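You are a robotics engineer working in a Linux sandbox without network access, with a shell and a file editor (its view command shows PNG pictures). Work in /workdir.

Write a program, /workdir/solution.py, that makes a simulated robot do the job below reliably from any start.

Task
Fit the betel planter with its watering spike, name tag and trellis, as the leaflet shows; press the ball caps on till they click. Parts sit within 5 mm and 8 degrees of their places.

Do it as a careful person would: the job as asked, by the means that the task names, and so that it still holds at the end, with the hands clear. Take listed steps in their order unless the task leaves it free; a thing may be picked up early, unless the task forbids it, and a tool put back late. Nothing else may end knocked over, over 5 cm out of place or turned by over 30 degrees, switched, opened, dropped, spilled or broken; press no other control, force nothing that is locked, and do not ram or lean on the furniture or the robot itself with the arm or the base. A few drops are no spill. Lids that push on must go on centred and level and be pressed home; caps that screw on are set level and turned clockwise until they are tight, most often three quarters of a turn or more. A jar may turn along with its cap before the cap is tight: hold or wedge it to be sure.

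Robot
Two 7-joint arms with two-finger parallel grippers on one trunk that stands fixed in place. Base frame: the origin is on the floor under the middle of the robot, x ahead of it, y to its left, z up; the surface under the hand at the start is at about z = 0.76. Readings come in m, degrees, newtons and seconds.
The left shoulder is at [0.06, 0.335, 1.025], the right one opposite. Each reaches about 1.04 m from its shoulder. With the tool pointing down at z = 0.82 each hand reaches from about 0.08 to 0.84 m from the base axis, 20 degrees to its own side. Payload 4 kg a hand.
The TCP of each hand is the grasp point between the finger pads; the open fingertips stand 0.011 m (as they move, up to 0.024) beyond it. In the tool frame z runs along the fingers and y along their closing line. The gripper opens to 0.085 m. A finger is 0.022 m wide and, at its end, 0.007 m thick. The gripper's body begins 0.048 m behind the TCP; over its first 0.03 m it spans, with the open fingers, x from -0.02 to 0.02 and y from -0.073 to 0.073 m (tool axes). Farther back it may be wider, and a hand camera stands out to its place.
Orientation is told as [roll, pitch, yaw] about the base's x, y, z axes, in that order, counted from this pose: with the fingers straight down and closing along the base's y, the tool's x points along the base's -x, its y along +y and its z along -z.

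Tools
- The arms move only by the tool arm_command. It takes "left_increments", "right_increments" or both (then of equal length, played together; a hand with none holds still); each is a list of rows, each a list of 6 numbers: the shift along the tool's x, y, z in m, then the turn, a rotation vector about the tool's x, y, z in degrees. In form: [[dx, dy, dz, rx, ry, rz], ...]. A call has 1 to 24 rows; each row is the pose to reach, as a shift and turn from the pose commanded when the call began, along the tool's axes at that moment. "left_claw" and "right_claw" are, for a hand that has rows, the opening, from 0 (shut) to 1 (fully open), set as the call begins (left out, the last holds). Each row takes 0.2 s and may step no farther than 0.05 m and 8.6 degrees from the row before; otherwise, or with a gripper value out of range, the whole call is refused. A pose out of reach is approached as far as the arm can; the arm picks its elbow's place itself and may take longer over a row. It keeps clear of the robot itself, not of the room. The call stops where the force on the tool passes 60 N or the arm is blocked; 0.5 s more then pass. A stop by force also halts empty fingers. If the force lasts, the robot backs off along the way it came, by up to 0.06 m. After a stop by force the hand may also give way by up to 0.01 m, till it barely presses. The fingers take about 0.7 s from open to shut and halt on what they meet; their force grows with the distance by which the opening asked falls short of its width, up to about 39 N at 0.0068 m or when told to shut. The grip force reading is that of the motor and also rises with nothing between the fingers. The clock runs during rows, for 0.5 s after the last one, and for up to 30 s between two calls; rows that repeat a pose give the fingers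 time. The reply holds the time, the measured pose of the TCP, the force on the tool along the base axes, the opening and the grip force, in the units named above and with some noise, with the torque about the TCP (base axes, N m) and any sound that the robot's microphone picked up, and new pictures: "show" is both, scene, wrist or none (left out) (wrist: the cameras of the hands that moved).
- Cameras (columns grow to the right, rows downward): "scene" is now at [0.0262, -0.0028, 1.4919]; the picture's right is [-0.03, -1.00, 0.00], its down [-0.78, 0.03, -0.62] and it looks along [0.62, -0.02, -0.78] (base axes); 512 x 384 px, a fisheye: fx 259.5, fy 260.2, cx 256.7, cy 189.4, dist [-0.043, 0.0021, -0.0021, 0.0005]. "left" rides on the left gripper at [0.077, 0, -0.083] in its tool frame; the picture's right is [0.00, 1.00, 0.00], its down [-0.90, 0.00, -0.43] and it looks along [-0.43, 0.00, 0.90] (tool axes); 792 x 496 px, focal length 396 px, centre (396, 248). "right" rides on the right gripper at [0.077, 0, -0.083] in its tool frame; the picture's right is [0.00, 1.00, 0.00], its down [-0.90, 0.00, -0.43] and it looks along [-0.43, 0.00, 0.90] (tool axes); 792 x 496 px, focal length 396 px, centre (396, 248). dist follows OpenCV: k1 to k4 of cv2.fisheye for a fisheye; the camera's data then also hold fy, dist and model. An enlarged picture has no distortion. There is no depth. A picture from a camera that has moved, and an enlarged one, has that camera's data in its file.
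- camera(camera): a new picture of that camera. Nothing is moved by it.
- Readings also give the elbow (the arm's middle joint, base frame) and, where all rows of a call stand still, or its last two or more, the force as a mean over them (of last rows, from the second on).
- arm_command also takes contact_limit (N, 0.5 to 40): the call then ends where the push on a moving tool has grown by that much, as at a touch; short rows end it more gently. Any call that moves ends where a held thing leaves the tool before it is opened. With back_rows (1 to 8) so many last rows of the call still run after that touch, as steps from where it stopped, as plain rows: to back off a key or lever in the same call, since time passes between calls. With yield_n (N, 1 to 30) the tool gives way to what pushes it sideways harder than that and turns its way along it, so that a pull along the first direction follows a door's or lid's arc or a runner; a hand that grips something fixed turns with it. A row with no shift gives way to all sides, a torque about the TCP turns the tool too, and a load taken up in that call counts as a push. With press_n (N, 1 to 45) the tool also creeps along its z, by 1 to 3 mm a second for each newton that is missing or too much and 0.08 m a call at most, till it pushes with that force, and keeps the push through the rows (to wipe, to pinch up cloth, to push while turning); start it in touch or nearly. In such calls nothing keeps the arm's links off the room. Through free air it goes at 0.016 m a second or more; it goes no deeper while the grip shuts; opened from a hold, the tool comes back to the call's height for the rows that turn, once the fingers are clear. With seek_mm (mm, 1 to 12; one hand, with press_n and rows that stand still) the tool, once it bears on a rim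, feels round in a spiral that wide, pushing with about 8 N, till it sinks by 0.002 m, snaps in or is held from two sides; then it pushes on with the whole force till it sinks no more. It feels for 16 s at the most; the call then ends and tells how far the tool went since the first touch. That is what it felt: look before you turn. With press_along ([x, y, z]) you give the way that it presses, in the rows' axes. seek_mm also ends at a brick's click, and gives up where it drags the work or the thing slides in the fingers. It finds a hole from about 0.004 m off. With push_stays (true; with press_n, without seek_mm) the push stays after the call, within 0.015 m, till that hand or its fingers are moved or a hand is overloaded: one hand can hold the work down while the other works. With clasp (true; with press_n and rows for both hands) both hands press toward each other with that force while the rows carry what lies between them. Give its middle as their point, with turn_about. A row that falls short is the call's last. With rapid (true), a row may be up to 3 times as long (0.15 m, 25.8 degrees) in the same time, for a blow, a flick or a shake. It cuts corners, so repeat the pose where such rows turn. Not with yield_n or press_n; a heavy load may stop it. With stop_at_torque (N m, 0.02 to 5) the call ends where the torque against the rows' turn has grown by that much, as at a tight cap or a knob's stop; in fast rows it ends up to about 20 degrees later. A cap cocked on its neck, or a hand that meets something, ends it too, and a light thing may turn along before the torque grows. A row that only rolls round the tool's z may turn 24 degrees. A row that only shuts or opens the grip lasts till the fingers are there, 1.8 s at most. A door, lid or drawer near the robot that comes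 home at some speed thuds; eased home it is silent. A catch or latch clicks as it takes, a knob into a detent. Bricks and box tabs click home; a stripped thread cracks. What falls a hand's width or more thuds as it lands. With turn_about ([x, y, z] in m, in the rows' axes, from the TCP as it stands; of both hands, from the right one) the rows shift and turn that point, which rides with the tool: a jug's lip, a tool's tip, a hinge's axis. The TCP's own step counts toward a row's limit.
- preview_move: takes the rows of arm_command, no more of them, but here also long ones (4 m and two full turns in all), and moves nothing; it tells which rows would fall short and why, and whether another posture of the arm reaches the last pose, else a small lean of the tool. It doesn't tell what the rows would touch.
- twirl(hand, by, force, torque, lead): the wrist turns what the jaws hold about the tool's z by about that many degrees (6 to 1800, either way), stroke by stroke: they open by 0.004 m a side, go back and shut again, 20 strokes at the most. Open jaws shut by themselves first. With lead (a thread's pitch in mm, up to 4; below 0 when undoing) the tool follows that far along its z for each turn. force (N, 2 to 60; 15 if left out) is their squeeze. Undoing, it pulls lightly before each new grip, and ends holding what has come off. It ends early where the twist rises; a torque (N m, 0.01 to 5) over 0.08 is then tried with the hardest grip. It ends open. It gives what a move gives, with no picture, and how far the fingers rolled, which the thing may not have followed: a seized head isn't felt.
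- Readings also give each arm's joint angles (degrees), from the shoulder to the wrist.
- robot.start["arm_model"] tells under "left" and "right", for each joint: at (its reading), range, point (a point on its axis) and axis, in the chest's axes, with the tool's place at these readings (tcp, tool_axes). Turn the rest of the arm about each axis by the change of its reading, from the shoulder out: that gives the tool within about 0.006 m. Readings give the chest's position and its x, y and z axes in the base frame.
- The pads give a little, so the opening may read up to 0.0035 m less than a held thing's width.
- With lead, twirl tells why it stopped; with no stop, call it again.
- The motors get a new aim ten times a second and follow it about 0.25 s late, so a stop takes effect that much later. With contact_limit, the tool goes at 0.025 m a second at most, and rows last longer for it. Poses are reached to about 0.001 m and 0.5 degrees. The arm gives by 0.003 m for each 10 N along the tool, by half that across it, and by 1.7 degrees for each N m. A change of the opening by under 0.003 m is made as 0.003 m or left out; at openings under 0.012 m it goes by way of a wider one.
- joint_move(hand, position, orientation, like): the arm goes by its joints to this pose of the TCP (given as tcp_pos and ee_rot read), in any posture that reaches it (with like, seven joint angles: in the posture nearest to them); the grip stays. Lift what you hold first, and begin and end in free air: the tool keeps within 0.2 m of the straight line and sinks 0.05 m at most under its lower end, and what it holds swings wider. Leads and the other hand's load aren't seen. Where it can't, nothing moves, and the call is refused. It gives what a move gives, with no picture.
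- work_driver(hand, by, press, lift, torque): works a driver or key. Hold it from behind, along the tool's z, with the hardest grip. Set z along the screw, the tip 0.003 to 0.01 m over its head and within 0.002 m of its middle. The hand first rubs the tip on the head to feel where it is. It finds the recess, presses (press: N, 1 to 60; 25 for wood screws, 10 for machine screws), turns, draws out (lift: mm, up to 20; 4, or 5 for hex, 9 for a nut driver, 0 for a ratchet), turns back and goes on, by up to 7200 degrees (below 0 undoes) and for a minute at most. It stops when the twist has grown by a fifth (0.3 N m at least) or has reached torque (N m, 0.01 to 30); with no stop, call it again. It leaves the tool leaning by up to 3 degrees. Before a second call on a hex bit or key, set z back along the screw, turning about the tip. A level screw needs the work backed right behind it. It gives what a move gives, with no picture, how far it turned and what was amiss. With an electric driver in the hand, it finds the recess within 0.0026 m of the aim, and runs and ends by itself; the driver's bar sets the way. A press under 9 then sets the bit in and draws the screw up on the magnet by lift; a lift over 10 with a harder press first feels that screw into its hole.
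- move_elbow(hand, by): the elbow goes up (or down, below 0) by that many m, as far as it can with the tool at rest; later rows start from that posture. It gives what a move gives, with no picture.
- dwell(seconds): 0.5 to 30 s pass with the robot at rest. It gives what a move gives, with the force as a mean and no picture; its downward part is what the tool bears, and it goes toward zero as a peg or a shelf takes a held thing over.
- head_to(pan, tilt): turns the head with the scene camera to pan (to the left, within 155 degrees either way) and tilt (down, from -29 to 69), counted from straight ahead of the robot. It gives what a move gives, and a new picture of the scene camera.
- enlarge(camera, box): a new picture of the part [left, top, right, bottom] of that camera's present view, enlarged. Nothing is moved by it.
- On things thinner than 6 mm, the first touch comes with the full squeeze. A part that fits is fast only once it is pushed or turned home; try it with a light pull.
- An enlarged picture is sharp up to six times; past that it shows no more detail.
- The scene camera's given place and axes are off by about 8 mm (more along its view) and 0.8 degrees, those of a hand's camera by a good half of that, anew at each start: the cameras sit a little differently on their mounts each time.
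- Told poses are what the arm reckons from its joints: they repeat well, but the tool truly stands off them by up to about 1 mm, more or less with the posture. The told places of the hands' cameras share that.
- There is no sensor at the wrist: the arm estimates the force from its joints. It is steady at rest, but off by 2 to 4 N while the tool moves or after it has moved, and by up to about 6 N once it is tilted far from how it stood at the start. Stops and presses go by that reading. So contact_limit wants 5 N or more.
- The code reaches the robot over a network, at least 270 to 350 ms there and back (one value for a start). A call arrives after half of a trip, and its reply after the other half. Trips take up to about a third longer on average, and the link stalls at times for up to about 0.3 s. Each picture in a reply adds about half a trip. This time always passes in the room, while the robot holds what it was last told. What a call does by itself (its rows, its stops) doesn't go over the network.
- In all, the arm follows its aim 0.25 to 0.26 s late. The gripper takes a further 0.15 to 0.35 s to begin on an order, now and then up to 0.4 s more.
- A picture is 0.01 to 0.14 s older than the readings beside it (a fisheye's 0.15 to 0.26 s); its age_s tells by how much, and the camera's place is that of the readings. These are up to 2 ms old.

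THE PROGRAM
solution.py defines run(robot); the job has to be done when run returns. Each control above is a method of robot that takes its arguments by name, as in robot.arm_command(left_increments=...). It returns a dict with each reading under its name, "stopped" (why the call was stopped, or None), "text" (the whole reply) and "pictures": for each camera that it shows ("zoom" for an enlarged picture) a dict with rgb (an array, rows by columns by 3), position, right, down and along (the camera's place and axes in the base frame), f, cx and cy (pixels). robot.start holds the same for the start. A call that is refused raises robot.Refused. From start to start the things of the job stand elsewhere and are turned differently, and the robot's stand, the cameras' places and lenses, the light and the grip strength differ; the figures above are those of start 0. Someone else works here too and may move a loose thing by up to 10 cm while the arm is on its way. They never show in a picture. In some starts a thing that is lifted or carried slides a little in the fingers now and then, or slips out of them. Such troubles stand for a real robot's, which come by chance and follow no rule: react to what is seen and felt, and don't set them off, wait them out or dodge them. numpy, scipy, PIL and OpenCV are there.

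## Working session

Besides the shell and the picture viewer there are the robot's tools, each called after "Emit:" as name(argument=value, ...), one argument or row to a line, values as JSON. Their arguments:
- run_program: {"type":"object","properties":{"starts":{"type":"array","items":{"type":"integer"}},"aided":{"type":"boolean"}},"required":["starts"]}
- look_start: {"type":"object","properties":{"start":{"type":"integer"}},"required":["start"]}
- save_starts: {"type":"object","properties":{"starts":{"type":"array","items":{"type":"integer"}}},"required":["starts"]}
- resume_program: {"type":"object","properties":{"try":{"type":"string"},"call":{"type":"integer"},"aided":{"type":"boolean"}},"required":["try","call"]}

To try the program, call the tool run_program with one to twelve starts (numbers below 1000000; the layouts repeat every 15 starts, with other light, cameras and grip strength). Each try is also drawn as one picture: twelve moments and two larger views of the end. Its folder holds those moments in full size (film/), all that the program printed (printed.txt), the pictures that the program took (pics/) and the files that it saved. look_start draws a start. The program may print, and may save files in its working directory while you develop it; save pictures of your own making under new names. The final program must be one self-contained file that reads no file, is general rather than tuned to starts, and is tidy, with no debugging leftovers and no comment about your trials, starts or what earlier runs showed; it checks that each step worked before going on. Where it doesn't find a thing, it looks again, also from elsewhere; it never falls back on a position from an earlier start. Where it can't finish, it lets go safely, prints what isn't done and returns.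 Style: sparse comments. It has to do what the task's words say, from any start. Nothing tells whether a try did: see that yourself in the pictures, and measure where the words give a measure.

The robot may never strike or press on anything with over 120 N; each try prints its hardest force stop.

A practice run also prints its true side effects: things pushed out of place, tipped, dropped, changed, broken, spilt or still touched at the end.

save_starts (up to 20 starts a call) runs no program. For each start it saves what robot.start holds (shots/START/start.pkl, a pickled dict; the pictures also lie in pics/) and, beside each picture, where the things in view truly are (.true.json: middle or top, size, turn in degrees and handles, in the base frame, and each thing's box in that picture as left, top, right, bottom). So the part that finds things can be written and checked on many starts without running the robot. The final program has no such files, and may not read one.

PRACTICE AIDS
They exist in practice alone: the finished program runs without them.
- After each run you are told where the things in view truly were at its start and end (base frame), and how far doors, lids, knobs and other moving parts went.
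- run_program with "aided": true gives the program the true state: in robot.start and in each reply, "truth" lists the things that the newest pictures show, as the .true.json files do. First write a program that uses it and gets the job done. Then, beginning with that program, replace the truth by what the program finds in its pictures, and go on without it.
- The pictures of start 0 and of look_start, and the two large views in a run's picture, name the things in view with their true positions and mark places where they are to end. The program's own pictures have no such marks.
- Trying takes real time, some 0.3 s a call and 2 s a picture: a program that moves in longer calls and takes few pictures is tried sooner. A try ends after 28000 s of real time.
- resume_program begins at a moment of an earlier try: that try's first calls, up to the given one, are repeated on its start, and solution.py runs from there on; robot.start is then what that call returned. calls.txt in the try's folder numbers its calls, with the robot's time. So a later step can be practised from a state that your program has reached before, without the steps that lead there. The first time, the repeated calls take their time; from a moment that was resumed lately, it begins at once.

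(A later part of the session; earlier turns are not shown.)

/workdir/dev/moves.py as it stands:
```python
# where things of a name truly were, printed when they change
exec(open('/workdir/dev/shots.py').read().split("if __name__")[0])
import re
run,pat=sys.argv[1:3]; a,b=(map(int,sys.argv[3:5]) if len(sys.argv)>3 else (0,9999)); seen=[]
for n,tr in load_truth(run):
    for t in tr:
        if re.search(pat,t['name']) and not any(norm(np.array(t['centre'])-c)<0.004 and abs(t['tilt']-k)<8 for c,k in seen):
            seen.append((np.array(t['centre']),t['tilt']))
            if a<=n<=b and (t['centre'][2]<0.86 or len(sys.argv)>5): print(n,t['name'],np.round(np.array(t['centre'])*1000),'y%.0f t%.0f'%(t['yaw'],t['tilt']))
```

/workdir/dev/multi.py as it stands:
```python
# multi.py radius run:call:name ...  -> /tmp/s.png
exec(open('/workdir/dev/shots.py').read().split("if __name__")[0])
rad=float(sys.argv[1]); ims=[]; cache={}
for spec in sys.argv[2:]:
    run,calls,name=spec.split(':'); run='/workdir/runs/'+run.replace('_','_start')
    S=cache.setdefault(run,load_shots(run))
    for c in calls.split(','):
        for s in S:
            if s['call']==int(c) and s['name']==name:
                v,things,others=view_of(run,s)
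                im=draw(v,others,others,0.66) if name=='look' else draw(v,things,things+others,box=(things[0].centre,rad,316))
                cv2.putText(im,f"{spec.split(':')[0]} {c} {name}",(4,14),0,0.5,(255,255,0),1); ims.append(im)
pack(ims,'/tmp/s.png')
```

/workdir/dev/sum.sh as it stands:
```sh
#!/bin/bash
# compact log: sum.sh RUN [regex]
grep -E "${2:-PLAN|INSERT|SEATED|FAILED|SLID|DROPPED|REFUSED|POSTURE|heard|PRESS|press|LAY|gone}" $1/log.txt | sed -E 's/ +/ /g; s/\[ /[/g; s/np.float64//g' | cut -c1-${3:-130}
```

Emit:
run_program(
  starts=[14,15,16,18,19,20,21,22,23,24,27,29],
  aided=true,
)

```text
start 14: the program ran to its end; ended at 671 s after 328 calls; force stops 0; side effects: none; picture: runs/023_start14/film.png
truly, at the start (base frame, m): betel planter middle [0.657, 0.154, 0.854], turned -93.0 degrees; long cane middle [0.693, 0.562, 0.839], turned -97.0 degrees; rung middle [0.577, -0.156, 0.782], turned -97.0 degrees; short cane middle [0.603, 0.573, 0.812], turned -97.0 degrees; long cane middle [0.682, 0.477, 0.839], turned -97.0 degrees; rung middle [0.636, -0.164, 0.782], turned -97.0 degrees; short cane middle [0.592, 0.489, 0.812], turned -97.0 degrees; watering spike middle [0.737, -0.265, 0.802], turned 156.0 degrees; name tag middle [0.703, -0.232, 0.807], turned -97.0 degrees; ball cap middle [0.734, 0.319, 0.771], turned 40.0 degrees; ball cap middle [0.602, 0.407, 0.78], turned -147.0 degrees; cane board middle [0.622, 0.485, 0.775], turned -97.0 degrees
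truly, at the end (base frame, m): betel planter middle [0.657, 0.154, 0.854], turned -93.0 degrees; long cane middle [0.653, 0.079, 0.921], turned -176.0 degrees; rung middle [0.657, 0.154, 1.042], turned -93.0 degrees; short cane middle [0.653, 0.079, 1.013], turned -176.0 degrees; long cane middle [0.661, 0.228, 0.921], turned -131.0 degrees; rung middle [0.657, 0.153, 0.964], turned -93.0 degrees; short cane middle [0.661, 0.228, 1.013], turned -145.0 degrees; watering spike middle [0.629, 0.192, 0.839], turned -162.0 degrees; name tag middle [0.621, 0.122, 0.839], turned -93.0 degrees; ball cap middle [0.661, 0.228, 1.062], turned -155.0 degrees; ball cap middle [0.653, 0.079, 1.062], turned 140.0 degrees
DONE 661.0

start 15: the program ran to its end; ended at 824 s after 400 calls; force stops 0; side effects: none; picture: runs/023_start15/film.png
truly, at the start (base frame, m): betel planter middle [0.612, -0.053, 0.854], turned -61.0 degrees; long cane middle [0.615, 0.346, 0.839], turned -91.0 degrees; rung middle [0.525, -0.373, 0.782], turned -86.0 degrees; short cane middle [0.525, 0.348, 0.812], turned -91.0 degrees; long cane middle [0.613, 0.261, 0.839], turned -91.0 degrees; rung middle [0.585, -0.369, 0.782], turned -86.0 degrees; short cane middle [0.523, 0.263, 0.812], turned -91.0 degrees; watering spike middle [0.45, -0.431, 0.794], turned 64.0 degrees; name tag middle [0.664, -0.423, 0.807], turned -86.0 degrees; ball cap middle [0.567, 0.162, 0.78], turned 145.0 degrees; ball cap middle [0.479, 0.41, 0.78], turned -30.0 degrees; cane board middle [0.553, 0.263, 0.775], turned -91.0 degrees
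truly, at the end (base frame, m): betel planter middle [0.612, -0.053, 0.854], turned -61.0 degrees; long cane middle [0.575, 0.012, 0.922], turned -151.0 degrees; rung middle [0.612, -0.053, 1.042], turned -61.0 degrees; short cane middle [0.576, 0.011, 1.013], turned -176.0 degrees; long cane middle [0.649, -0.118, 0.921], turned -164.0 degrees; rung middle [0.612, -0.054, 0.964], turned -61.0 degrees; short cane middle [0.649, -0.118, 1.012], turned -75.0 degrees; watering spike middle [0.568, -0.037, 0.839], turned 60.0 degrees; name tag middle [0.599, -0.099, 0.839], turned -61.0 degrees; ball cap middle [0.649, -0.118, 1.062], turned 179.0 degrees; ball cap middle [0.576, 0.011, 1.062], turned 51.0 degrees
DONE 814.8

start 16: the program ran to its end; ended at 763 s after 380 calls; force stops 0; side effects: none; picture: runs/023_start16/film.png
truly, at the start (base frame, m): betel planter middle [0.651, 0.049, 0.854], turned 134.0 degrees; long cane middle [0.63, 0.435, 0.839], turned -90.0 degrees; rung middle [0.487, -0.271, 0.782], turned -88.0 degrees; short cane middle [0.54, 0.435, 0.812], turned -90.0 degrees; long cane middle [0.63, 0.35, 0.839], turned -90.0 degrees; rung middle [0.547, -0.268, 0.782], turned -88.0 degrees; short cane middle [0.54, 0.35, 0.812], turned -90.0 degrees; watering spike middle [0.685, -0.31, 0.794], turned 21.0 degrees; name tag middle [0.625, -0.325, 0.807], turned -88.0 degrees; ball cap middle [0.703, 0.298, 0.775], turned -10.0 degrees; ball cap middle [0.633, 0.498, 0.78], turned -157.0 degrees; cane board middle [0.57, 0.35, 0.775], turned -90.0 degrees; fresh betel leaf middle [0.821, 0.454, 0.765], its own corners [[0.797, 0.398, 0.764], [0.855, 0.404, 0.765], [0.825, 0.52, 0.764], [0.821, 0.519, 0.764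]], 100% lying open; rung board middle [0.557, -0.268, 0.782], turned -88.0 degrees
truly, at the end (base frame, m): betel planter middle [0.651, 0.049, 0.854], turned 134.0 degrees; long cane middle [0.598, 0.103, 0.921], turned -106.0 degrees; rung middle [0.651, 0.05, 1.042], turned -46.0 degrees; short cane middle [0.599, 0.103, 1.012], turned -91.0 degrees; long cane middle [0.703, -0.005, 0.921], turned -136.0 degrees; rung middle [0.65, 0.049, 0.964], turned -46.0 degrees; short cane middle [0.703, -0.004, 1.012], turned 164.0 degrees; watering spike middle [0.698, 0.045, 0.839], turned 18.0 degrees; name tag middle [0.652, 0.097, 0.839], turned -47.0 degrees; ball cap middle [0.599, 0.103, 1.062], turned -169.0 degrees; ball cap middle [0.703, -0.004, 1.062], turned -145.0 degrees
DONE 753.8

start 18: the program ran to its end; ended at 686 s after 346 calls; force stops 0; side effects: none; picture: runs/023_start18/film.png
truly, at the start (base frame, m): betel planter middle [0.764, 0.032, 0.854], turned -17.0 degrees; long cane middle [0.721, 0.428, 0.839], turned -82.0 degrees; rung middle [0.62, -0.247, 0.782], turned -90.0 degrees; short cane middle [0.632, 0.416, 0.812], turned -82.0 degrees; long cane middle [0.733, 0.344, 0.839], turned -82.0 degrees; rung middle [0.68, -0.247, 0.782], turned -90.0 degrees; short cane middle [0.644, 0.332, 0.812], turned -82.0 degrees; watering spike middle [0.551, -0.198, 0.794], turned -85.0 degrees; name tag middle [0.755, -0.307, 0.807], turned -90.0 degrees; ball cap middle [0.713, 0.241, 0.78], turned -160.0 degrees; ball cap middle [0.608, 0.251, 0.78], turned -48.0 degrees; cane board middle [0.673, 0.336, 0.775], turned -82.0 degrees
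truly, at the end (base frame, m): betel planter middle [0.764, 0.032, 0.854], turned -17.0 degrees; long cane middle [0.693, 0.054, 0.921], turned -84.0 degrees; rung middle [0.764, 0.032, 1.042], turned 163.0 degrees; short cane middle [0.693, 0.054, 1.013], turned -145.0 degrees; long cane middle [0.836, 0.01, 0.921], turned -113.0 degrees; rung middle [0.765, 0.031, 0.964], turned 163.0 degrees; short cane middle [0.836, 0.01, 1.013], turned -128.0 degrees; watering spike middle [0.722, 0.014, 0.839], turned -117.0 degrees; name tag middle [0.787, -0.011, 0.839], turned -17.0 degrees; ball cap middle [0.837, 0.01, 1.062], turned 146.0 degrees; ball cap middle [0.693, 0.054, 1.062], turned 77.0 degrees
DONE 676.9

start 19: the program ran to its end; ended at 609 s after 317 calls; force stops 0; side effects: none; picture: runs/023_start19/film.png
truly, at the start (base frame, m): betel planter middle [0.634, 0.058, 0.854], turned -150.0 degrees; long cane middle [0.716, 0.415, 0.839], turned -93.0 degrees; rung middle [0.552, -0.238, 0.782], turned -86.0 degrees; short cane middle [0.626, 0.419, 0.812], turned -93.0 degrees; long cane middle [0.712, 0.33, 0.839], turned -93.0 degrees; rung middle [0.612, -0.234, 0.782], turned -86.0 degrees; short cane middle [0.622, 0.334, 0.812], turned -93.0 degrees; watering spike middle [0.701, -0.358, 0.802], turned 140.0 degrees; name tag middle [0.69, -0.289, 0.807], turned -86.0 degrees; ball cap middle [0.574, 0.387, 0.78], turned 154.0 degrees; ball cap middle [0.579, 0.242, 0.78], turned 86.0 degrees; rung board middle [0.622, -0.233, 0.782], turned -86.0 degrees; cane board middle [0.652, 0.333, 0.775], turned -93.0 degrees
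truly, at the end (base frame, m): betel planter middle [0.634, 0.058, 0.854], turned -150.0 degrees; long cane middle [0.569, 0.02, 0.921], turned -152.0 degrees; rung middle [0.634, 0.057, 1.042], turned -150.0 degrees; short cane middle [0.569, 0.02, 1.012], turned -154.0 degrees; long cane middle [0.699, 0.095, 0.921], turned -122.0 degrees; rung middle [0.634, 0.057, 0.964], turned 30.0 degrees; short cane middle [0.699, 0.095, 1.012], turned -77.0 degrees; watering spike middle [0.65, 0.102, 0.839], turned 171.0 degrees; name tag middle [0.588, 0.07, 0.839], turned 30.0 degrees; ball cap middle [0.569, 0.02, 1.062], turned -157.0 degrees; ball cap middle [0.699, 0.095, 1.062], turned 177.0 degrees
DONE 600.0

start 20: the program ran to its end; ended at 631 s after 312 calls; force stops 0; side effects: none; picture: runs/023_start20/film.png
truly, at the start (base frame, m): betel planter middle [0.707, 0.107, 0.854], turned 34.0 degrees; long cane middle [0.662, 0.518, 0.839], turned -89.0 degrees; rung middle [0.548, -0.192, 0.782], turned -87.0 degrees; short cane middle [0.572, 0.515, 0.812], turned -89.0 degrees; long cane middle [0.664, 0.433, 0.839], turned -89.0 degrees; rung middle [0.608, -0.189, 0.782], turned -87.0 degrees; short cane middle [0.574, 0.43, 0.812], turned -89.0 degrees; watering spike middle [0.687, -0.092, 0.802], turned -156.0 degrees; name tag middle [0.686, -0.245, 0.807], turned -87.0 degrees; ball cap middle [0.609, 0.341, 0.78], turned -161.0 degrees; ball cap middle [0.62, 0.291, 0.78], turned -103.0 degrees; rung board middle [0.618, -0.189, 0.782], turned -87.0 degrees
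truly, at the end (base frame, m): betel planter middle [0.707, 0.107, 0.854], turned 34.0 degrees; long cane middle [0.645, 0.065, 0.921], turned -160.0 degrees; rung middle [0.707, 0.106, 1.042], turned -146.0 degrees; short cane middle [0.645, 0.065, 1.012], turned -83.0 degrees; long cane middle [0.769, 0.149, 0.921], turned -100.0 degrees; rung middle [0.708, 0.107, 0.964], turned -146.0 degrees; short cane middle [0.769, 0.149, 1.012], turned -130.0 degrees; watering spike middle [0.694, 0.061, 0.839], turned -152.0 degrees; ball cap middle [0.645, 0.065, 1.062], turned 106.0 degrees; ball cap middle [0.769, 0.149, 1.062], turned 145.0 degrees
DONE 622.0

start 21: the program ran to its end; ended at 625 s after 322 calls; force stops 0; side effects: none; picture: runs/023_start21/film.png
truly, at the start (base frame, m): betel planter middle [0.659, 0.16, 0.854], turned -16.0 degrees; long cane middle [0.672, 0.565, 0.839], turned -86.0 degrees; rung middle [0.577, -0.16, 0.782], turned -75.0 degrees; short cane middle [0.583, 0.559, 0.812], turned -86.0 degrees; long cane middle [0.678, 0.48, 0.839], turned -86.0 degrees; rung middle [0.635, -0.144, 0.782], turned -75.0 degrees; short cane middle [0.588, 0.474, 0.812], turned -86.0 degrees; watering spike middle [0.597, -0.007, 0.802], turned 102.0 degrees; name tag middle [0.723, -0.182, 0.807], turned -75.0 degrees; ball cap middle [0.677, 0.608, 0.78], turned -155.0 degrees; ball cap middle [0.637, 0.545, 0.78], turned 175.0 degrees; cane board middle [0.618, 0.476, 0.775], turned -86.0 degrees; rung board middle [0.645, -0.142, 0.782], turned -75.0 degrees
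truly, at the end (base frame, m): betel planter middle [0.659, 0.16, 0.854], turned -16.0 degrees; long cane middle [0.587, 0.181, 0.921], turned -148.0 degrees; rung middle [0.66, 0.16, 1.042], turned -16.0 degrees; short cane middle [0.588, 0.181, 1.012], turned -102.0 degrees; long cane middle [0.731, 0.139, 0.921], turned -133.0 degrees; rung middle [0.66, 0.16, 0.964], turned -16.0 degrees; short cane middle [0.731, 0.139, 1.012], turned -88.0 degrees; watering spike middle [0.617, 0.142, 0.839], turned 130.0 degrees; name tag middle [0.683, 0.118, 0.839], turned -16.0 degrees; ball cap middle [0.588, 0.181, 1.062], turned -162.0 degrees; ball cap middle [0.731, 0.139, 1.062], turned 158.0 degrees
DONE 615.8

start 22: the program ran to its end; ended at 937 s after 444 calls; force stops 0; side effects: none; picture: runs/023_start22/film.png
truly, at the start (base frame, m): betel planter middle [0.6, 0.056, 0.854], turned -139.0 degrees; long cane middle [0.662, 0.479, 0.839], turned -96.0 degrees; rung middle [0.486, -0.249, 0.782], turned -93.0 degrees; short cane middle [0.573, 0.489, 0.812], turned -96.0 degrees; long cane middle [0.653, 0.395, 0.839], turned -96.0 degrees; rung middle [0.546, -0.252, 0.782], turned -93.0 degrees; short cane middle [0.563, 0.405, 0.812], turned -96.0 degrees; watering spike middle [0.661, -0.208, 0.802], turned -112.0 degrees; name tag middle [0.618, -0.316, 0.807], turned -93.0 degrees; ball cap middle [0.552, 0.359, 0.78], turned 39.0 degrees; ball cap middle [0.439, 0.441, 0.771], turned 66.0 degrees; cane board middle [0.593, 0.402, 0.775], turned -96.0 degrees; rung board middle [0.556, -0.252, 0.782], turned -93.0 degrees
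truly, at the end (base frame, m): betel planter middle [0.617, 0.043, 0.854], turned -149.0 degrees; long cane middle [0.553, 0.004, 0.922], turned -131.0 degrees; rung middle [0.618, 0.051, 1.051], turned -153.0 degrees; short cane middle [0.553, 0.004, 1.013], turned 155.0 degrees; long cane middle [0.682, 0.081, 0.922], turned -151.0 degrees; rung middle [0.617, 0.043, 0.964], turned -149.0 degrees; short cane middle [0.684, 0.083, 1.013], turned -69.0 degrees; watering spike middle [0.633, 0.088, 0.839], turned -111.0 degrees; name tag middle [0.571, 0.055, 0.839], turned -149.0 degrees; ball cap middle [0.808, -0.042, 0.771], turned -92.0 degrees; ball cap middle [0.439, 0.441, 0.771], turned 66.0 degrees
Not finished: the cap does not sit in its place. Not fitted: cap, cap.

start 23: the program ran to its end; ended at 614 s after 307 calls; force stops 0; side effects: none; picture: runs/023_start23/film.png
truly, at the start (base frame, m): betel planter middle [0.594, 0.002, 0.854], turned -35.0 degrees; long cane middle [0.628, 0.426, 0.839], turned -94.0 degrees; rung middle [0.488, -0.349, 0.782], turned -89.0 degrees; short cane middle [0.538, 0.432, 0.812], turned -94.0 degrees; long cane middle [0.622, 0.341, 0.839], turned -94.0 degrees; rung middle [0.548, -0.348, 0.782], turned -89.0 degrees; short cane middle [0.533, 0.347, 0.812], turned -94.0 degrees; watering spike middle [0.639, -0.236, 0.802], turned -152.0 degrees; name tag middle [0.624, -0.407, 0.807], turned -89.0 degrees; ball cap middle [0.637, 0.23, 0.78], turned 106.0 degrees; ball cap middle [0.494, 0.406, 0.78], turned -34.0 degrees; cane board middle [0.563, 0.345, 0.775], turned -94.0 degrees; rung board middle [0.558, -0.348, 0.782], turned -89.0 degrees
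truly, at the end (base frame, m): betel planter middle [0.594, 0.002, 0.854], turned -35.0 degrees; long cane middle [0.532, 0.044, 0.922], turned -173.0 degrees; rung middle [0.594, 0.001, 1.042], turned -35.0 degrees; short cane middle [0.533, 0.043, 1.013], turned -173.0 degrees; long cane middle [0.655, -0.041, 0.921], turned -143.0 degrees; rung middle [0.593, 0.001, 0.964], turned -35.0 degrees; short cane middle [0.655, -0.042, 1.012], turned -83.0 degrees; watering spike middle [0.547, -0.003, 0.839], turned -127.0 degrees; name tag middle [0.602, -0.046, 0.839], turned -34.0 degrees; ball cap middle [0.655, -0.042, 1.062], turned 162.0 degrees; ball cap middle [0.533, 0.043, 1.062], turned 60.0 degrees
DONE 604.5

start 24: the program ran to its end; ended at 650 s after 313 calls; force stops 0; side effects: none; picture: runs/023_start24/film.png
truly, at the start (base frame, m): betel planter middle [0.706, 0.054, 0.854], turned 0.0 degrees; long cane middle [0.676, 0.382, 0.839], turned -89.0 degrees; rung middle [0.56, -0.26, 0.782], turned -78.0 degrees; short cane middle [0.586, 0.381, 0.812], turned -89.0 degrees; long cane middle [0.677, 0.297, 0.839], turned -89.0 degrees; rung middle [0.618, -0.247, 0.782], turned -78.0 degrees; short cane middle [0.587, 0.296, 0.812], turned -89.0 degrees; watering spike middle [0.689, -0.371, 0.802], turned 7.0 degrees; name tag middle [0.704, -0.29, 0.807], turned -78.0 degrees; ball cap middle [0.72, 0.347, 0.78], turned -59.0 degrees; cane board middle [0.617, 0.297, 0.775], turned -89.0 degrees; rung board middle [0.628, -0.245, 0.782], turned -78.0 degrees
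truly, at the end (base frame, m): betel planter middle [0.706, 0.054, 0.854], turned 0.0 degrees; long cane middle [0.631, 0.054, 0.921], turned -105.0 degrees; rung middle [0.706, 0.054, 1.042], turned 0.0 degrees; short cane middle [0.631, 0.055, 1.012], turned -147.0 degrees; long cane middle [0.781, 0.054, 0.921], turned -120.0 degrees; rung middle [0.707, 0.055, 0.964], turned 0.0 degrees; short cane middle [0.781, 0.053, 1.012], turned -60.0 degrees; watering spike middle [0.669, 0.024, 0.839], turned 13.0 degrees; name tag middle [0.739, 0.02, 0.839], turned 0.0 degrees; ball cap middle [0.631, 0.055, 1.062], turned -70.0 degrees; ball cap middle [0.781, 0.053, 1.062], turned 94.0 degrees
DONE 640.6

start 27: the program ran to its end; ended at 735 s after 361 calls; force stops 0; side effects: none; picture: runs/023_start27/film.png
truly, at the start (base frame, m): betel planter middle [0.659, 0.08, 0.854], turned 18.0 degrees; long cane middle [0.628, 0.455, 0.839], turned -94.0 degrees; rung middle [0.485, -0.215, 0.782], turned -91.0 degrees; short cane middle [0.538, 0.461, 0.812], turned -94.0 degrees; long cane middle [0.622, 0.37, 0.839], turned -94.0 degrees; rung middle [0.545, -0.216, 0.782], turned -91.0 degrees; short cane middle [0.533, 0.376, 0.812], turned -94.0 degrees; watering spike middle [0.697, -0.295, 0.774], turned -69.0 degrees; name tag middle [0.619, -0.277, 0.807], turned -91.0 degrees; ball cap middle [0.577, 0.35, 0.78], turned -13.0 degrees; ball cap middle [0.658, 0.3, 0.78], turned -9.0 degrees; rung board middle [0.555, -0.216, 0.782], turned -91.0 degrees; cane board middle [0.562, 0.374, 0.775], turned -94.0 degrees
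truly, at the end (base frame, m): betel planter middle [0.659, 0.08, 0.854], turned 18.0 degrees; long cane middle [0.587, 0.056, 0.921], turned -151.0 degrees; rung middle [0.659, 0.079, 1.042], turned -162.0 degrees; short cane middle [0.587, 0.056, 1.013], turned -165.0 degrees; long cane middle [0.73, 0.103, 0.921], turned -111.0 degrees; rung middle [0.659, 0.08, 0.964], turned 18.0 degrees; short cane middle [0.73, 0.103, 1.012], turned -75.0 degrees; watering spike middle [0.634, 0.039, 0.839], turned 10.0 degrees; name tag middle [0.702, 0.058, 0.839], turned -162.0 degrees; ball cap middle [0.587, 0.056, 1.062], turned -142.0 degrees; ball cap middle [0.73, 0.103, 1.062], turned 129.0 degrees
DONE 725.7

start 29: the program ran to its end; ended at 694 s after 343 calls; force stops 0; side effects: none; picture: runs/023_start29/film.png
truly, at the start (base frame, m): betel planter middle [0.657, 0.154, 0.854], turned -93.0 degrees; long cane middle [0.693, 0.562, 0.839], turned -97.0 degrees; rung middle [0.577, -0.156, 0.782], turned -97.0 degrees; short cane middle [0.603, 0.573, 0.812], turned -97.0 degrees; long cane middle [0.681, 0.477, 0.839], turned -97.0 degrees; rung middle [0.636, -0.164, 0.782], turned -97.0 degrees; short cane middle [0.592, 0.489, 0.812], turned -97.0 degrees; watering spike middle [0.737, -0.265, 0.802], turned 156.0 degrees; name tag middle [0.703, -0.232, 0.807], turned -97.0 degrees; ball cap middle [0.734, 0.319, 0.771], turned 40.0 degrees; ball cap middle [0.602, 0.407, 0.78], turned -147.0 degrees; cane board middle [0.622, 0.485, 0.775], turned -97.0 degrees
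truly, at the end (base frame, m): betel planter middle [0.657, 0.154, 0.854], turned -93.0 degrees; long cane middle [0.652, 0.079, 0.921], turned -177.0 degrees; rung middle [0.657, 0.153, 1.042], turned -93.0 degrees; short cane middle [0.652, 0.078, 1.012], turned -176.0 degrees; long cane middle [0.661, 0.229, 0.921], turned -115.0 degrees; rung middle [0.657, 0.154, 0.964], turned -93.0 degrees; short cane middle [0.661, 0.229, 1.012], turned -146.0 degrees; watering spike middle [0.629, 0.191, 0.839], turned -162.0 degrees; name tag middle [0.621, 0.122, 0.839], turned -94.0 degrees; ball cap middle [0.661, 0.229, 1.062], turned -156.0 degrees; ball cap middle [0.652, 0.078, 1.062], turned 126.0 degrees
DONE 684.5
```

```bash
cd /workdir; grep -nE "FAILED|DROPPED|SLID|heard|INSERT|SEATED|PLAN|LAY|SECURE|measure|in hand" runs/023_start22/log.txt | cut -c1-170 | sed -n '/short cane/,$p' | tail -n +16 | head -90; python dev/slips.py runs/023_start22; python dev/moves.py runs/023_start22 planter | head -20
```

```text
135:[198   400s] SEATED short cane 0.78 0.12 1.13
136:[198   400s] PLAN rung 2.3 right tilt 20.0 at [-2.  0. 23.] tool [ 0.02  0.34 -0.94]
146:[220   445s] measure short cane 0.85 [-0.08 -0.32  0.15] [-0.11  1.   -0.  ]
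147:[220   445s] measure short cane 0.8 [ 1.11 -0.13 -0.61] [ 0.76 -1.05 -0.  ]
148:[222   447s] in hand 0.87 [ 0.2   0.49 -0.06] [-0.01 -0.1  -0.09]
149:[222   447s] in hand 0.88 [-0.05  0.49 -1.45] [-0.01  0.48 -0.1 ]
150:[222   447s] in hand 0.87 [-0.04  0.51 -0.78] [-0.02 -0.12 -0.09]
151:[222   447s] in hand 0.86 [-0.12  0.48 -2.25] [-0.    1.04 -0.12]
152:[224   452s] INSERT rung [0 0] high -0.64 [-0.07 -0.11]
153:[227   455s] SEATED rung 0.9 -0.62 1.05
154:[227   455s] PLAN cap 4.88 left tilt 80.0 at [-19.   0.  19.] tool [-0.22 -0.17 -0.96]
164:[244   492s] measure short cane 0.61 [0.72 0.49 0.34] [ 0.02 -0.12 -0.  ]
165:[246   494s] in hand 0.62 [ 0.   -0.57  0.  ] [ 0.48 -0.01  0.02]
166:[248   498s] INSERT cap [0 0] high 1.87 [-0.1 -0.1]
167:[251   501s] SEATED cap 0.85 2.13 1.18
171:[254   511s]    heard: thud
173:[258   515s] FAILED the cap is not on its pin
177:[267   538s] SEATED cap 0.04 10.32 4.96
184:[278   567s] PLAN cap 4.59 right tilt 80.0 at [-17.   0.  29.] tool [ 0.27 -0.04 -0.96]
189:[286   590s] FAILED the cap lies otherwise than was thought
190:[286   590s] PLAN cap 8.39 right tilt 110.0 at [-19.   0.  19.] tool [ 0.05  0.24 -0.97]
194:[289   596s] FAILED the cap lies otherwise than was thought
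195:[289   596s] PLAN cap 6.04 right tilt 100.0 at [-19.   0.  22.] tool [ 0.05  0.33 -0.94]
199:[294   604s] FAILED the cap lies otherwise than was thought
200:[294   604s] PLAN cap 7.41 right tilt 100.0 at [-19.   0.  17.] tool [ 0.28  0.04 -0.96]
213:[315   642s] measure short cane 0.02 [ 8.79  2.53 -0.01] [ 0.05 -0.17 -0.  ]
214:[315   642s] FAILED the short cane is not where it was
225:[332   687s] measure short cane 0.25 [-3.73 -6.86  0.01] [-0.31  0.17  0.01]
226:[332   687s] FAILED the short cane is not where it was
237:[349   726s] measure short cane 0.28 [-3.91 -7.21  0.01] [-0.25  0.13  0.01]
238:[349   726s] FAILED the short cane is not where it was
249:[366   764s] measure short cane 0.21 [-4.01 -7.36  0.01] [-0.11  0.06  0.  ]
250:[366   764s] FAILED the short cane is not where it was
261:[383   803s] measure short cane 0.29 [-3.89 -7.12  0.01] [-0.47  0.26  0.01]
262:[383   803s] FAILED the short cane is not where it was
273:[400   840s] measure short cane 0.22 [-3.78 -6.95  0.01] [-0.26  0.14  0.01]
274:[400   840s] FAILED the short cane is not where it was
285:[417   878s] measure short cane 0.24 [-3.77 -6.89  0.01] [-0.21  0.11  0.  ]
286:[417   878s] FAILED the short cane is not where it was
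297:[434   916s] measure short cane 0.3 [-3.81 -6.96  0.  ] [-0.34  0.18  0.01]
298:[436   918s] in hand 0.5 [ 0.3   0.19 -0.6 ] [ 0.67 -0.09 -0.01]
299:[438   922s] INSERT cap [0 0] high 1.67 [-0.17  0.39]
300:[439   923s]    heard: thud
301:[441   925s] SEATED cap 0.12 0.24 3.05
302:[441   925s] FAILED the cap does not sit in its place
== runs/023_start22
1 betel planter [600.  56. 854.] y-139 t0
254 betel planter [617.  43. 854.] y-149 t0
```

```bash
cd /workdir && for s in 14 15 16 18 19 20 21 23 24 27 29; do echo == $s; dev/sum.sh runs/023_start$s "FAILED|SLID|DROPPED|LAY|gone|SECURE|INSERT" 100 | grep -vE "\[0\.? 0\.?\] high (-?[0-9]\.|1[0-4]\..*spike)" | grep -v "INSERT spike \[0 0\]"; python dev/slips.py runs/023_start$s | tail -n +2 | cut -c1-150; done
```

```text
== 14
[76 199s] INSERT tag [0. 0.] high 41.69 [0.11 0.2 ]
[79 203s] INSERT tag [0. -0.6] high 41.39 [0.51 0.1 ]
[82 206s] INSERT tag [0. 0.6] high 41.29 [-0.39 -0.4 ]
[85 212s] INSERT tag [0. -1.2] high 0.59 [1.21 0.4 ]
[280 569s] FAILED the cap lies otherwise than was thought
== 15
[74 187s] INSERT tag [0. 0.] high 40.15 [0.59 0.11]
[77 192s] INSERT tag [0. -0.6] high -0.65 [-0.31 0.31]
[80 195s] SECURE [0.48 0.41 0.78]
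[92 223s] LAY DOWN [0.62 0.19 0.8 ] [0.5 -0.86 -0.1 ]
[146 315s] SLID 1.41 [-0.79 -0.38 -3.23] [0.03 0.43 -0. ]
[172 361s] SLID 1.34 [0.23 -0.15 -2.89] [-0. -0.83 -0.04]
[196 406s] SLID 1.46 [1.15 -0.15 -3.1 ] [0.17 -1.28 0. ]
[236 480s] FAILED the right arm was stopped: stopped (right hand): the held thing left the tool; the
[236 480s] DROPPED 0.0
[328 670s] FAILED the left arm has no free way
[328 670s] LAY DOWN [0.58 0.15 0.8 ] [-0.5 -0.86 -0.1 ]
141 left long cane joint  moved [-0.3  0.5  2.1] down before [0. 0. 1.] after [ 0.01 -0.    1.  ] tilt 0 0
190 left short cane joint  moved [ 1.2 -0.9  1.9] down before [0.5  0.   0.87] after [0.46 0.03 0.89] tilt 0 3
167 right rung joint  moved [0.2 0.1 2.3] down before [-0.   -0.01  1.  ] after [-0.   -0.01  1.  ] tilt 0 0
236 right rung LEFT THE HAND joint_move 0.0
== 16
[68 178s] FAILED the left arm was stopped: stopped in row 5 (left hand): the held thing left the too
[68 178s] DROPPED 0.0
[98 237s] SECURE [0.63 0.5 0.78]
[109 261s] LAY DOWN [0.54 -0.03 0.79] [-0.5 0.86 -0.1 ]
[317 629s] LAY DOWN [0.58 0.27 0.8 ] [0.5 0.86 -0.1 ]
68 left name tag LEFT THE HAND arm_command 0.0
== 18
[137 293s] FAILED the right arm was stopped: stopped (right hand): the held thing left the tool; the
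[137 293s] DROPPED 0.0
[249 498s] INSERT rung [0 0] high 12.99 [-0.32 0.45]
[252 502s] INSERT rung [-2 0] high 2.79 [-1.52 -0.35]
270 left ball cap joint  moved [-1.3  0.8 -1.5] down before [-0.72  0.    0.69] after [-0.35 -0.47  0.81] tilt 96 75
137 right rung LEFT THE HAND joint_move 0.0
237 right rung joint  moved [0.1 0.5 2. ] down before [-0.19 -0.2   0.96] after [-0.76  0.    0.65] tilt 40 0
== 19
[172 347s] SLID 1.43 [-0.36 -0.2 1.27] [0.23 0.09 -0.01]
== 20
[70 179s] INSERT tag [0. 0.] high 26.44 [0.04 -0.26]
[169 350s] SLID 1.21 [1.07 0. -1.49] [-0.47 -0.88 -0.01]
== 21
[267 512s] FAILED the cap is not where it was
== 23
== 24
[74 190s] INSERT tag [0. 0.] high 25.79 [-0.08 -0.46]
[77 194s] SECURE [0.72 0.35 0.78]
== 27
[49 146s] SLID 1.25 [0.79 0.39 -2.16] [-0.26 0.66 -0.11]
[74 199s] INSERT tag [0. 0.] high 25.22 [-0.34 0.02]
[170 370s] SLID 1.69 [0.64 -1.04 1.52] [-0.2 -0.39 0.04]
[244 506s] FAILED the short cane is not where it was
[265 544s] INSERT cap [-2 0] high 8.82 [-1.61 1.85]
[268 548s] INSERT cap [2 0] high 8.92 [1.29 -1.45]
[271 552s] INSERT cap [0 2] high 9.12 [1.49 1.15]
[274 557s] INSERT cap [0 -2] high 9.02 [-1.51 -1.85]
[277 561s] INSERT cap [-4 0] high 9.12 [-2.81 3.75]
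[280 565s] INSERT cap [4 0] high 0.32 [2.99 -3.05]
[313 630s] FAILED the short cane is not where it was
43 right watering spike joint  moved [-1.3  1.1 -2. ] down before [ 0.04 -0.24  0.97] after [-0.1   0.23  0.97] tilt 73 65
== 29
[90 219s] FAILED the left arm was stopped: stopped (left hand): the held thing left the tool; the co
[90 219s] DROPPED 0.0
90 left long cane LEFT THE HAND joint_move 0.0
272 left ball cap joint  moved [1.4 0.7 2.6] down before [-0.43  0.44  0.79] after [0.64 0.01 0.77] tilt 71 3
72 right name tag arm_c  moved [-1.7 -0.   4.2] down before [-0.64 -0.    0.77] after [-0.64  0.    0.76] tilt 0 2
174 right rung arm_c  moved [-1.6 -0.1  2.8] down before [-0.64 -0.    0.77] after [-0.64 -0.    0.77] tilt 0 0
```

```bash
cd /workdir && sed -n 164,200p runs/023_start22/log.txt | cut -c1-200; python - <<'E'
import pickle
f=open('/workdir/runs/023_start22/calls.pkl','rb')
while True:
    try: n,name,kw,r=pickle.load(f)
    except EOFError: break
    if 248<=n<=256: print(n,name,{k:(v if not isinstance(v,list) else [round(x,3) for x in v]) for k,v in kw.items()},r['time'],r.get('stopped'),r.get('left_tcp_pos'),r.get('left_ee_rot'),r.get('left_joint angles'),r.get('left_force'), r.get('left_finger_gap'))
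E
sed -n '/^254/p;/^253/p;/^252/p' runs/023_start22/calls.txt | cut -c1-300; ls runs/023_start22/film
```

```text
[244   492s] measure short cane 0.61 [0.72 0.49 0.34] [ 0.02 -0.12 -0.  ]
[246   494s] in hand 0.62 [ 0.   -0.57  0.  ] [ 0.48 -0.01  0.02]
[248   498s] INSERT cap [0 0] high 1.87 [-0.1 -0.1]
[251   501s] SEATED cap 0.85 2.13 1.18
[251   501s] PRESS left 1.81 [ 0.24 -0.09 -0.97]
[252   503s] sights [12. 33.  0.] [-12. -33.   0.]
[252   503s] travel left 25 3 3 [ 66. -37.  71. -68.  -1.  73. -66.] [ 10.  40. -21.  35.  14.  92.  -3.]
[254   511s]    heard: thud
[258   515s] press aim 0.06 [-1.09 -0.12  1.51]
[258   515s] FAILED the cap is not on its pin
[259   518s] travel left 25 2 2 [-94.  13. -86.  77.  12. -72.  33.] [ -76.   52. -106.  112.   27.   20.   24.]
[262   525s] travel left 25 1 1 [ 68. -46.  72. -31. -17.  33. -33.] [ -8.   6. -34.  81.   9.  52.  -8.]
[264   530s] travel left 25 1 2 [  56.    5.   15.   28.   72.   20. -107.] [  44.   12.  -23.  109.   82.   72. -116.]
[267   538s] SEATED cap 0.04 10.32 4.96
[267   538s] travel left 25 1 3 [-83.  15. -32.  -9. -88. -39. 162.] [-39.  26. -56. 100.  -7.  33.  46.]
[271   550s] travel left 25 3 3 [ 54.  19.  36. -61.  22.  52. -54.] [ 14.  45. -20.  39.  16.  86.  -8.]
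[275   560s] travel left 25 2 2 [  6. -29. -14.  52.  35. -22. -72.] [ 20.  16. -33.  90.  50.  64. -79.]
[278   567s] gone? planter 0.11
[278   567s] find planter
[278   567s] find cap 0.74 [754.4 -62.  774. ] t81
[278   567s] PLAN cap 4.59 right tilt 80.0 at [-17.   0.  29.] tool [ 0.27 -0.04 -0.96]
[278   567s] travel left 25 1 2 [-79. -15.  19.   6. -47.  14.  69.] [-58.   1. -12.  95.   1.  78. -10.]
[281   582s] sights [-33.   4. -10.] [33. -4. 10.]
[281   582s] travel right 25 1 2 [ 78.  50.  -0. -36.  18. -21.  54.] [25. 52. -8. 59. 19. 58. 44.]
[286   590s] before taking 0.78 [ 1.58 -2.29 -2.49] 96.0
[286   590s] FAILED the cap lies otherwise than was thought
[286   590s] PLAN cap 8.39 right tilt 110.0 at [-19.   0.  19.] tool [ 0.05  0.24 -0.97]
[287   594s] sights [-35.   5.  -1.]
[287   594s] travel right 25 1 1 [-17.   0. -22.   6.  -2.   2.   6.] [  6.  61. -32.  42.  16.  73.  58.]
[289   596s] before taking 0.74 [ 0.54  0.04 -1.65] 80.21
[289   596s] FAILED the cap lies otherwise than was thought
[289   596s] PLAN cap 6.04 right tilt 100.0 at [-19.   0.  22.] tool [ 0.05  0.33 -0.94]
[290   600s] sights [-35.   4.  -1.] [ 25. -84.   1.]
[290   600s] travel right 25 1 1 [ -2.  -3.  10.   6. -16.  -6.  10.] [  4.  58. -23.  48.   1.  67.  68.]
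[294   604s] before taking 0.8 [-1.27  0.56  2.21] 96.0
[294   604s] FAILED the cap lies otherwise than was thought
[294   604s] PLAN cap 7.41 right tilt 100.0 at [-19.   0.  17.] tool [ 0.28  0.04 -0.96]
248 arm_command {'contact_limit': 8} 498.0 None [0.6482, 0.1231, 1.0669] [-2.1, 80.2, 114.1] [-48.7, 76.4, -89.4, 100.8, 16.1, 13.8, 62.4] [1.3, 0.4, 0.6] 0.0229
249 arm_command {'left_claw': 0.36} 499.5 None [0.6483, 0.1232, 1.0671] [-2.3, 80.2, 113.9] [-48.8, 76.4, -89.4, 100.8, 16.1, 13.8, 62.4] [1.3, 0.4, 0.7] 0.0312
250 arm_command {} 501.2 None [0.6267, 0.1671, 1.0753] [-2.0, 80.2, 114.1] [-55.6, 76.9, -92.1, 102.9, 15.8, 18.5, 62.9] [1.8, 0.4, -0.9] 0.0312
252 503.4 s arm_command
253 505.4 s joint_move
254 510.8 s joint_move
00_0s.png
01_30s.png
02_75s.png
03_130s.png
04_182s.png
05_228s.png
06_322s.png
07_398s.png
08_547s.png
09_678s.png
10_884s.png
11_937s.pngTraceback (most recent call last):
  File "<stdin>", line 6, in <module>
KeyError: 'time'
```

```bash
cd /workdir && sed -n '/^\[2[34][0-9]/p;/^\[2[5-6][0-9]/p;/^\[31[0-9]/p' runs/023_start27/log.txt | cut -c1-170; grep -B6 -A8 "no free way" runs/023_start15/log.txt | cut -c1-200
```

```text
[230   479s] sights [ 5. 35. -0.] [ -5. -35.   0.]
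[230   479s] travel left 25 1 1 [ 44.  56. -14. -52.  14.   8.  12.] [ -6.  57. -18.  44.  14.  87.   2.]
[234   485s] before taking 0.82 [-0.71  2.26 -0.7 ] 96.0
[236   487s] before taking 0.77 [-0.61  2.33 -0.6 ] 96.0
[238   493s] gap 22.5 22.6
[239   494s] place [ 0.55 -0.84  0.  ] shy 1.5
[239   494s] sights [-14.  86.  -0.] [-73.  48.   0.]
[239   494s] travel left 25 2 2 [-49.  26. -76.  40. -14. -61.  83.] [-53.  83. -93.  94.   0.  16.  82.]
[244   506s] measure short cane 0.21 [-0.88  3.98  0.06] [-0.15 -0.08 -0.  ]
[244   506s] FAILED the short cane is not where it was
[244   506s] travel left 25 2 2 [ 20. -55.  40.  -9.  -7.  30. -35.] [-34.  27. -53.  98.  -7.  34.  46.]
[247   511s] travel left 25 2 2 [ 40.  -3.  24. -30.  25.  31. -60.] [  6.  24. -29.  68.  17.  64. -13.]
[250   517s] travel left 25 2 2 [  6. -11.   8.  40.  17. -40. -28.] [ 11.  12. -20. 108.  33.  25. -40.]
[253   522s] place [ 0.74 -0.67  0.  ] shy 1.5
[253   522s] sights [-66. 106.  -0.] [-83.  27.   0.]
[253   522s] travel left 25 2 2 [-40.  22.   2.  11.  28. -91.  22.] [-29.  35. -19. 119.  61. -66. -19.]
[258   533s] measure short cane 0.4 [-3.33  5.89  0.39] [-0.01 -0.53  0.  ]
[260   536s] in hand 0.58 [ 0.24 -0.97 -0.31] [ 0.42 -0.08  0.07]
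[262   540s] stopped stopped in row 6 (left hand): the force on the tool changed  [ 0.29 -0.65  7.42] [0.1, 0.1, -0.3]
[262   540s] INSERT cap [0 0] high 8.92 [ 0.29 -0.65]
[265   544s] stopped stopped in row 4 (left hand): the force on the tool changed  [-0.12  0.52  7.32] [0.1, -1.1, -0.3]
[265   544s] INSERT cap [-2  0] high 8.82 [-1.61  1.85]
[268   548s] stopped stopped in row 4 (left hand): the force on the tool changed  [-0.21 -0.12  7.42] [0.5, -0.9, -0.3]
[268   548s] INSERT cap [2 0] high 8.92 [ 1.29 -1.45]
[310   627s] POSTURE OFF [  0. -19.  22.  -0. -57.  10.  49.]
[313   630s] measure short cane 0.25 [-2.25  2.96 -0.04] [-0.13 -0.09 -0.  ]
[313   630s] FAILED the short cane is not where it was
[313   630s] travel left 25 1 2 [ 26. -43.  30. -19.  46.  10. -84.] [-34.  27. -53.  98.  -7.  34.  46.]
[316   637s] travel left 25 2 2 [ 39.  -3.  23. -30.  26.  31. -60.] [  6.  24. -29.  68.  17.  64. -13.]
[319   643s] travel left 25 2 2 [  6. -12.  10.  40.  16. -40. -27.] [ 11.  12. -20. 108.  33.  25. -40.]
[321   659s] travel left 25 3 3 [-33.  33. -61. -34. -46.  36.  58.] [-25.  76. -72.  49. -33.  85.  94.]
[324   665s] REFUSED it found no way there; nothing moved
[324   665s] travel left 14 1 2 [-20.  46. -37. -17. -23.  -1.  48.] [-25.  76. -72.  49. -33.  85.  94.]
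[326   668s] REFUSED it found no way there; nothing moved
[326   668s] travel left 6 1 2 [-10.  23. -18.  -9. -11.  -0.  24.] [-25.  76. -72.  49. -33.  85.  94.]
[328   670s] REFUSED it found no way there; nothing moved
[328   670s] FAILED the left arm has no free way
[328   670s] LAY DOWN [0.58 0.15 0.8 ] [-0.5  -0.86 -0.1 ]
[328   670s] travel left 25 2 2 [ 23. -17.  39.  28.  44. -29.   8.] [  4.  47. -24.  81.  16.  56.  90.]
[334   683s] travel left 25 1 2 [-74.   5. -83.  37.   5. -40. -63.] [ -72.   51. -109.  117.   22.   19.   27.]
[337   689s] travel left 25 1 2 [ 75. -50.  77. -31. -15.  33. -36.] [  3.   1. -31.  86.   5.  52.  -7.]
[340   696s] travel left 25 1 2 [  55.    9.    7.   26.   75.   25. -111.] [  54.   11.  -28.  111.   80.   77. -118.]
[343   704s] SEATED cap 0.13 1.57 3.52
[343   704s] travel left 25 1 3 [-122.   17.  -55.    2.  -74.  -46.  153.] [-70.  28. -86. 113.   7.  31.  36.]
[347   715s] travel left 25 1 1 [ 75.   2.  60. -46.   9.  42. -47.] [  5.  30. -26.  67.  15.  74. -12.]
```

```bash
cd /workdir && python - <<'E'
import pickle
f=open('/workdir/runs/023_start22/calls.pkl','rb')
while True:
    try: n,name,kw,r=pickle.load(f)
    except EOFError: break
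    if 252<=n<=255: print(n,name,{k:(v if not isinstance(v,list) else [round(x,3) for x in v]) for k,v in kw.items()},'\n    ',r.get('time'),r.get('stopped'),r.get('left_tcp_pos'),r.get('left_ee_rot'),r.get('left_joint angles'),r.get('left_force'), r.get('left_finger_gap'), r['text'][:300].replace('\n',' | ') if n==254 else '')
E
python dev/multi.py 0.04 023_27:244,258,313:target 023_22:244:target
```

```text
252 arm_command {'left_claw': 0.0} 
     503.4 None [0.6267, 0.1672, 1.0757] [-2.3, 80.2, 113.9] [-55.6, 76.8, -92.1, 102.9, 15.8, 18.5, 62.9] [1.6, 0.3, -0.9] 0.0 
253 joint_move {'hand': 'left', 'position': [0.606, 0.211, 1.084], 'orientation': [-2.842, 80.202, 113.332], 'like': [-62.385, 76.556, -93.735, 103.976, 11.676, 23.834, 66.697]} 
     505.4 None [0.6058, 0.2116, 1.0847] [-2.5, 80.2, 113.7] [-62.3, 76.6, -93.8, 103.9, 11.9, 23.9, 66.4] [2.2, 1.6, -0.6] 0.0 
254 joint_move {'hand': 'left', 'position': [0.601, 0.147, 1.132], 'orientation': [14.128, 18.65, 143.031], 'like': [-14.924, 35.276, -48.87, 56.433, 8.092, 82.911, 14.807]} 
     510.8 None [0.6021, 0.1469, 1.1326] [14.2, 18.5, 143.2] [-15.3, 35.9, -50.5, 56.0, 9.5, 83.3, 13.9] [1.5, 0.6, -0.8] 0.0 time: 510.8 | left_tcp_pos: [0.6021, 0.1469, 1.1326] | left_ee_rot: [14.2, 18.5, 143.2] | left_force: [1.5, 0.6, -0.8] | left_moment: [-0.13, 0.15, 0.07] | left_finger_gap: 0.0 | left_gripper_force: 28.6 | left_joint angles: [-15.3, 35.9, -50.5, 56.0, 9.5, 83.3, 13.9] | left_elbow: [0.292, 0.402, 1.369] | right_tcp_p
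255 joint_move {'hand': 'left', 'position': [0.672, 0.138, 1.145], 'orientation': [0.0, 15.0, 160.0], 'like': [10.451, 39.508, -20.849, 34.965, 14.409, 91.963, -2.655]} 
     513.2 None [0.6733, 0.1376, 1.1459] [0.1, 15.1, 159.9] [10.4, 39.6, -20.8, 34.7, 14.2, 92.0, -2.4] [0.4, 1.9, -0.6] 0.0 
```

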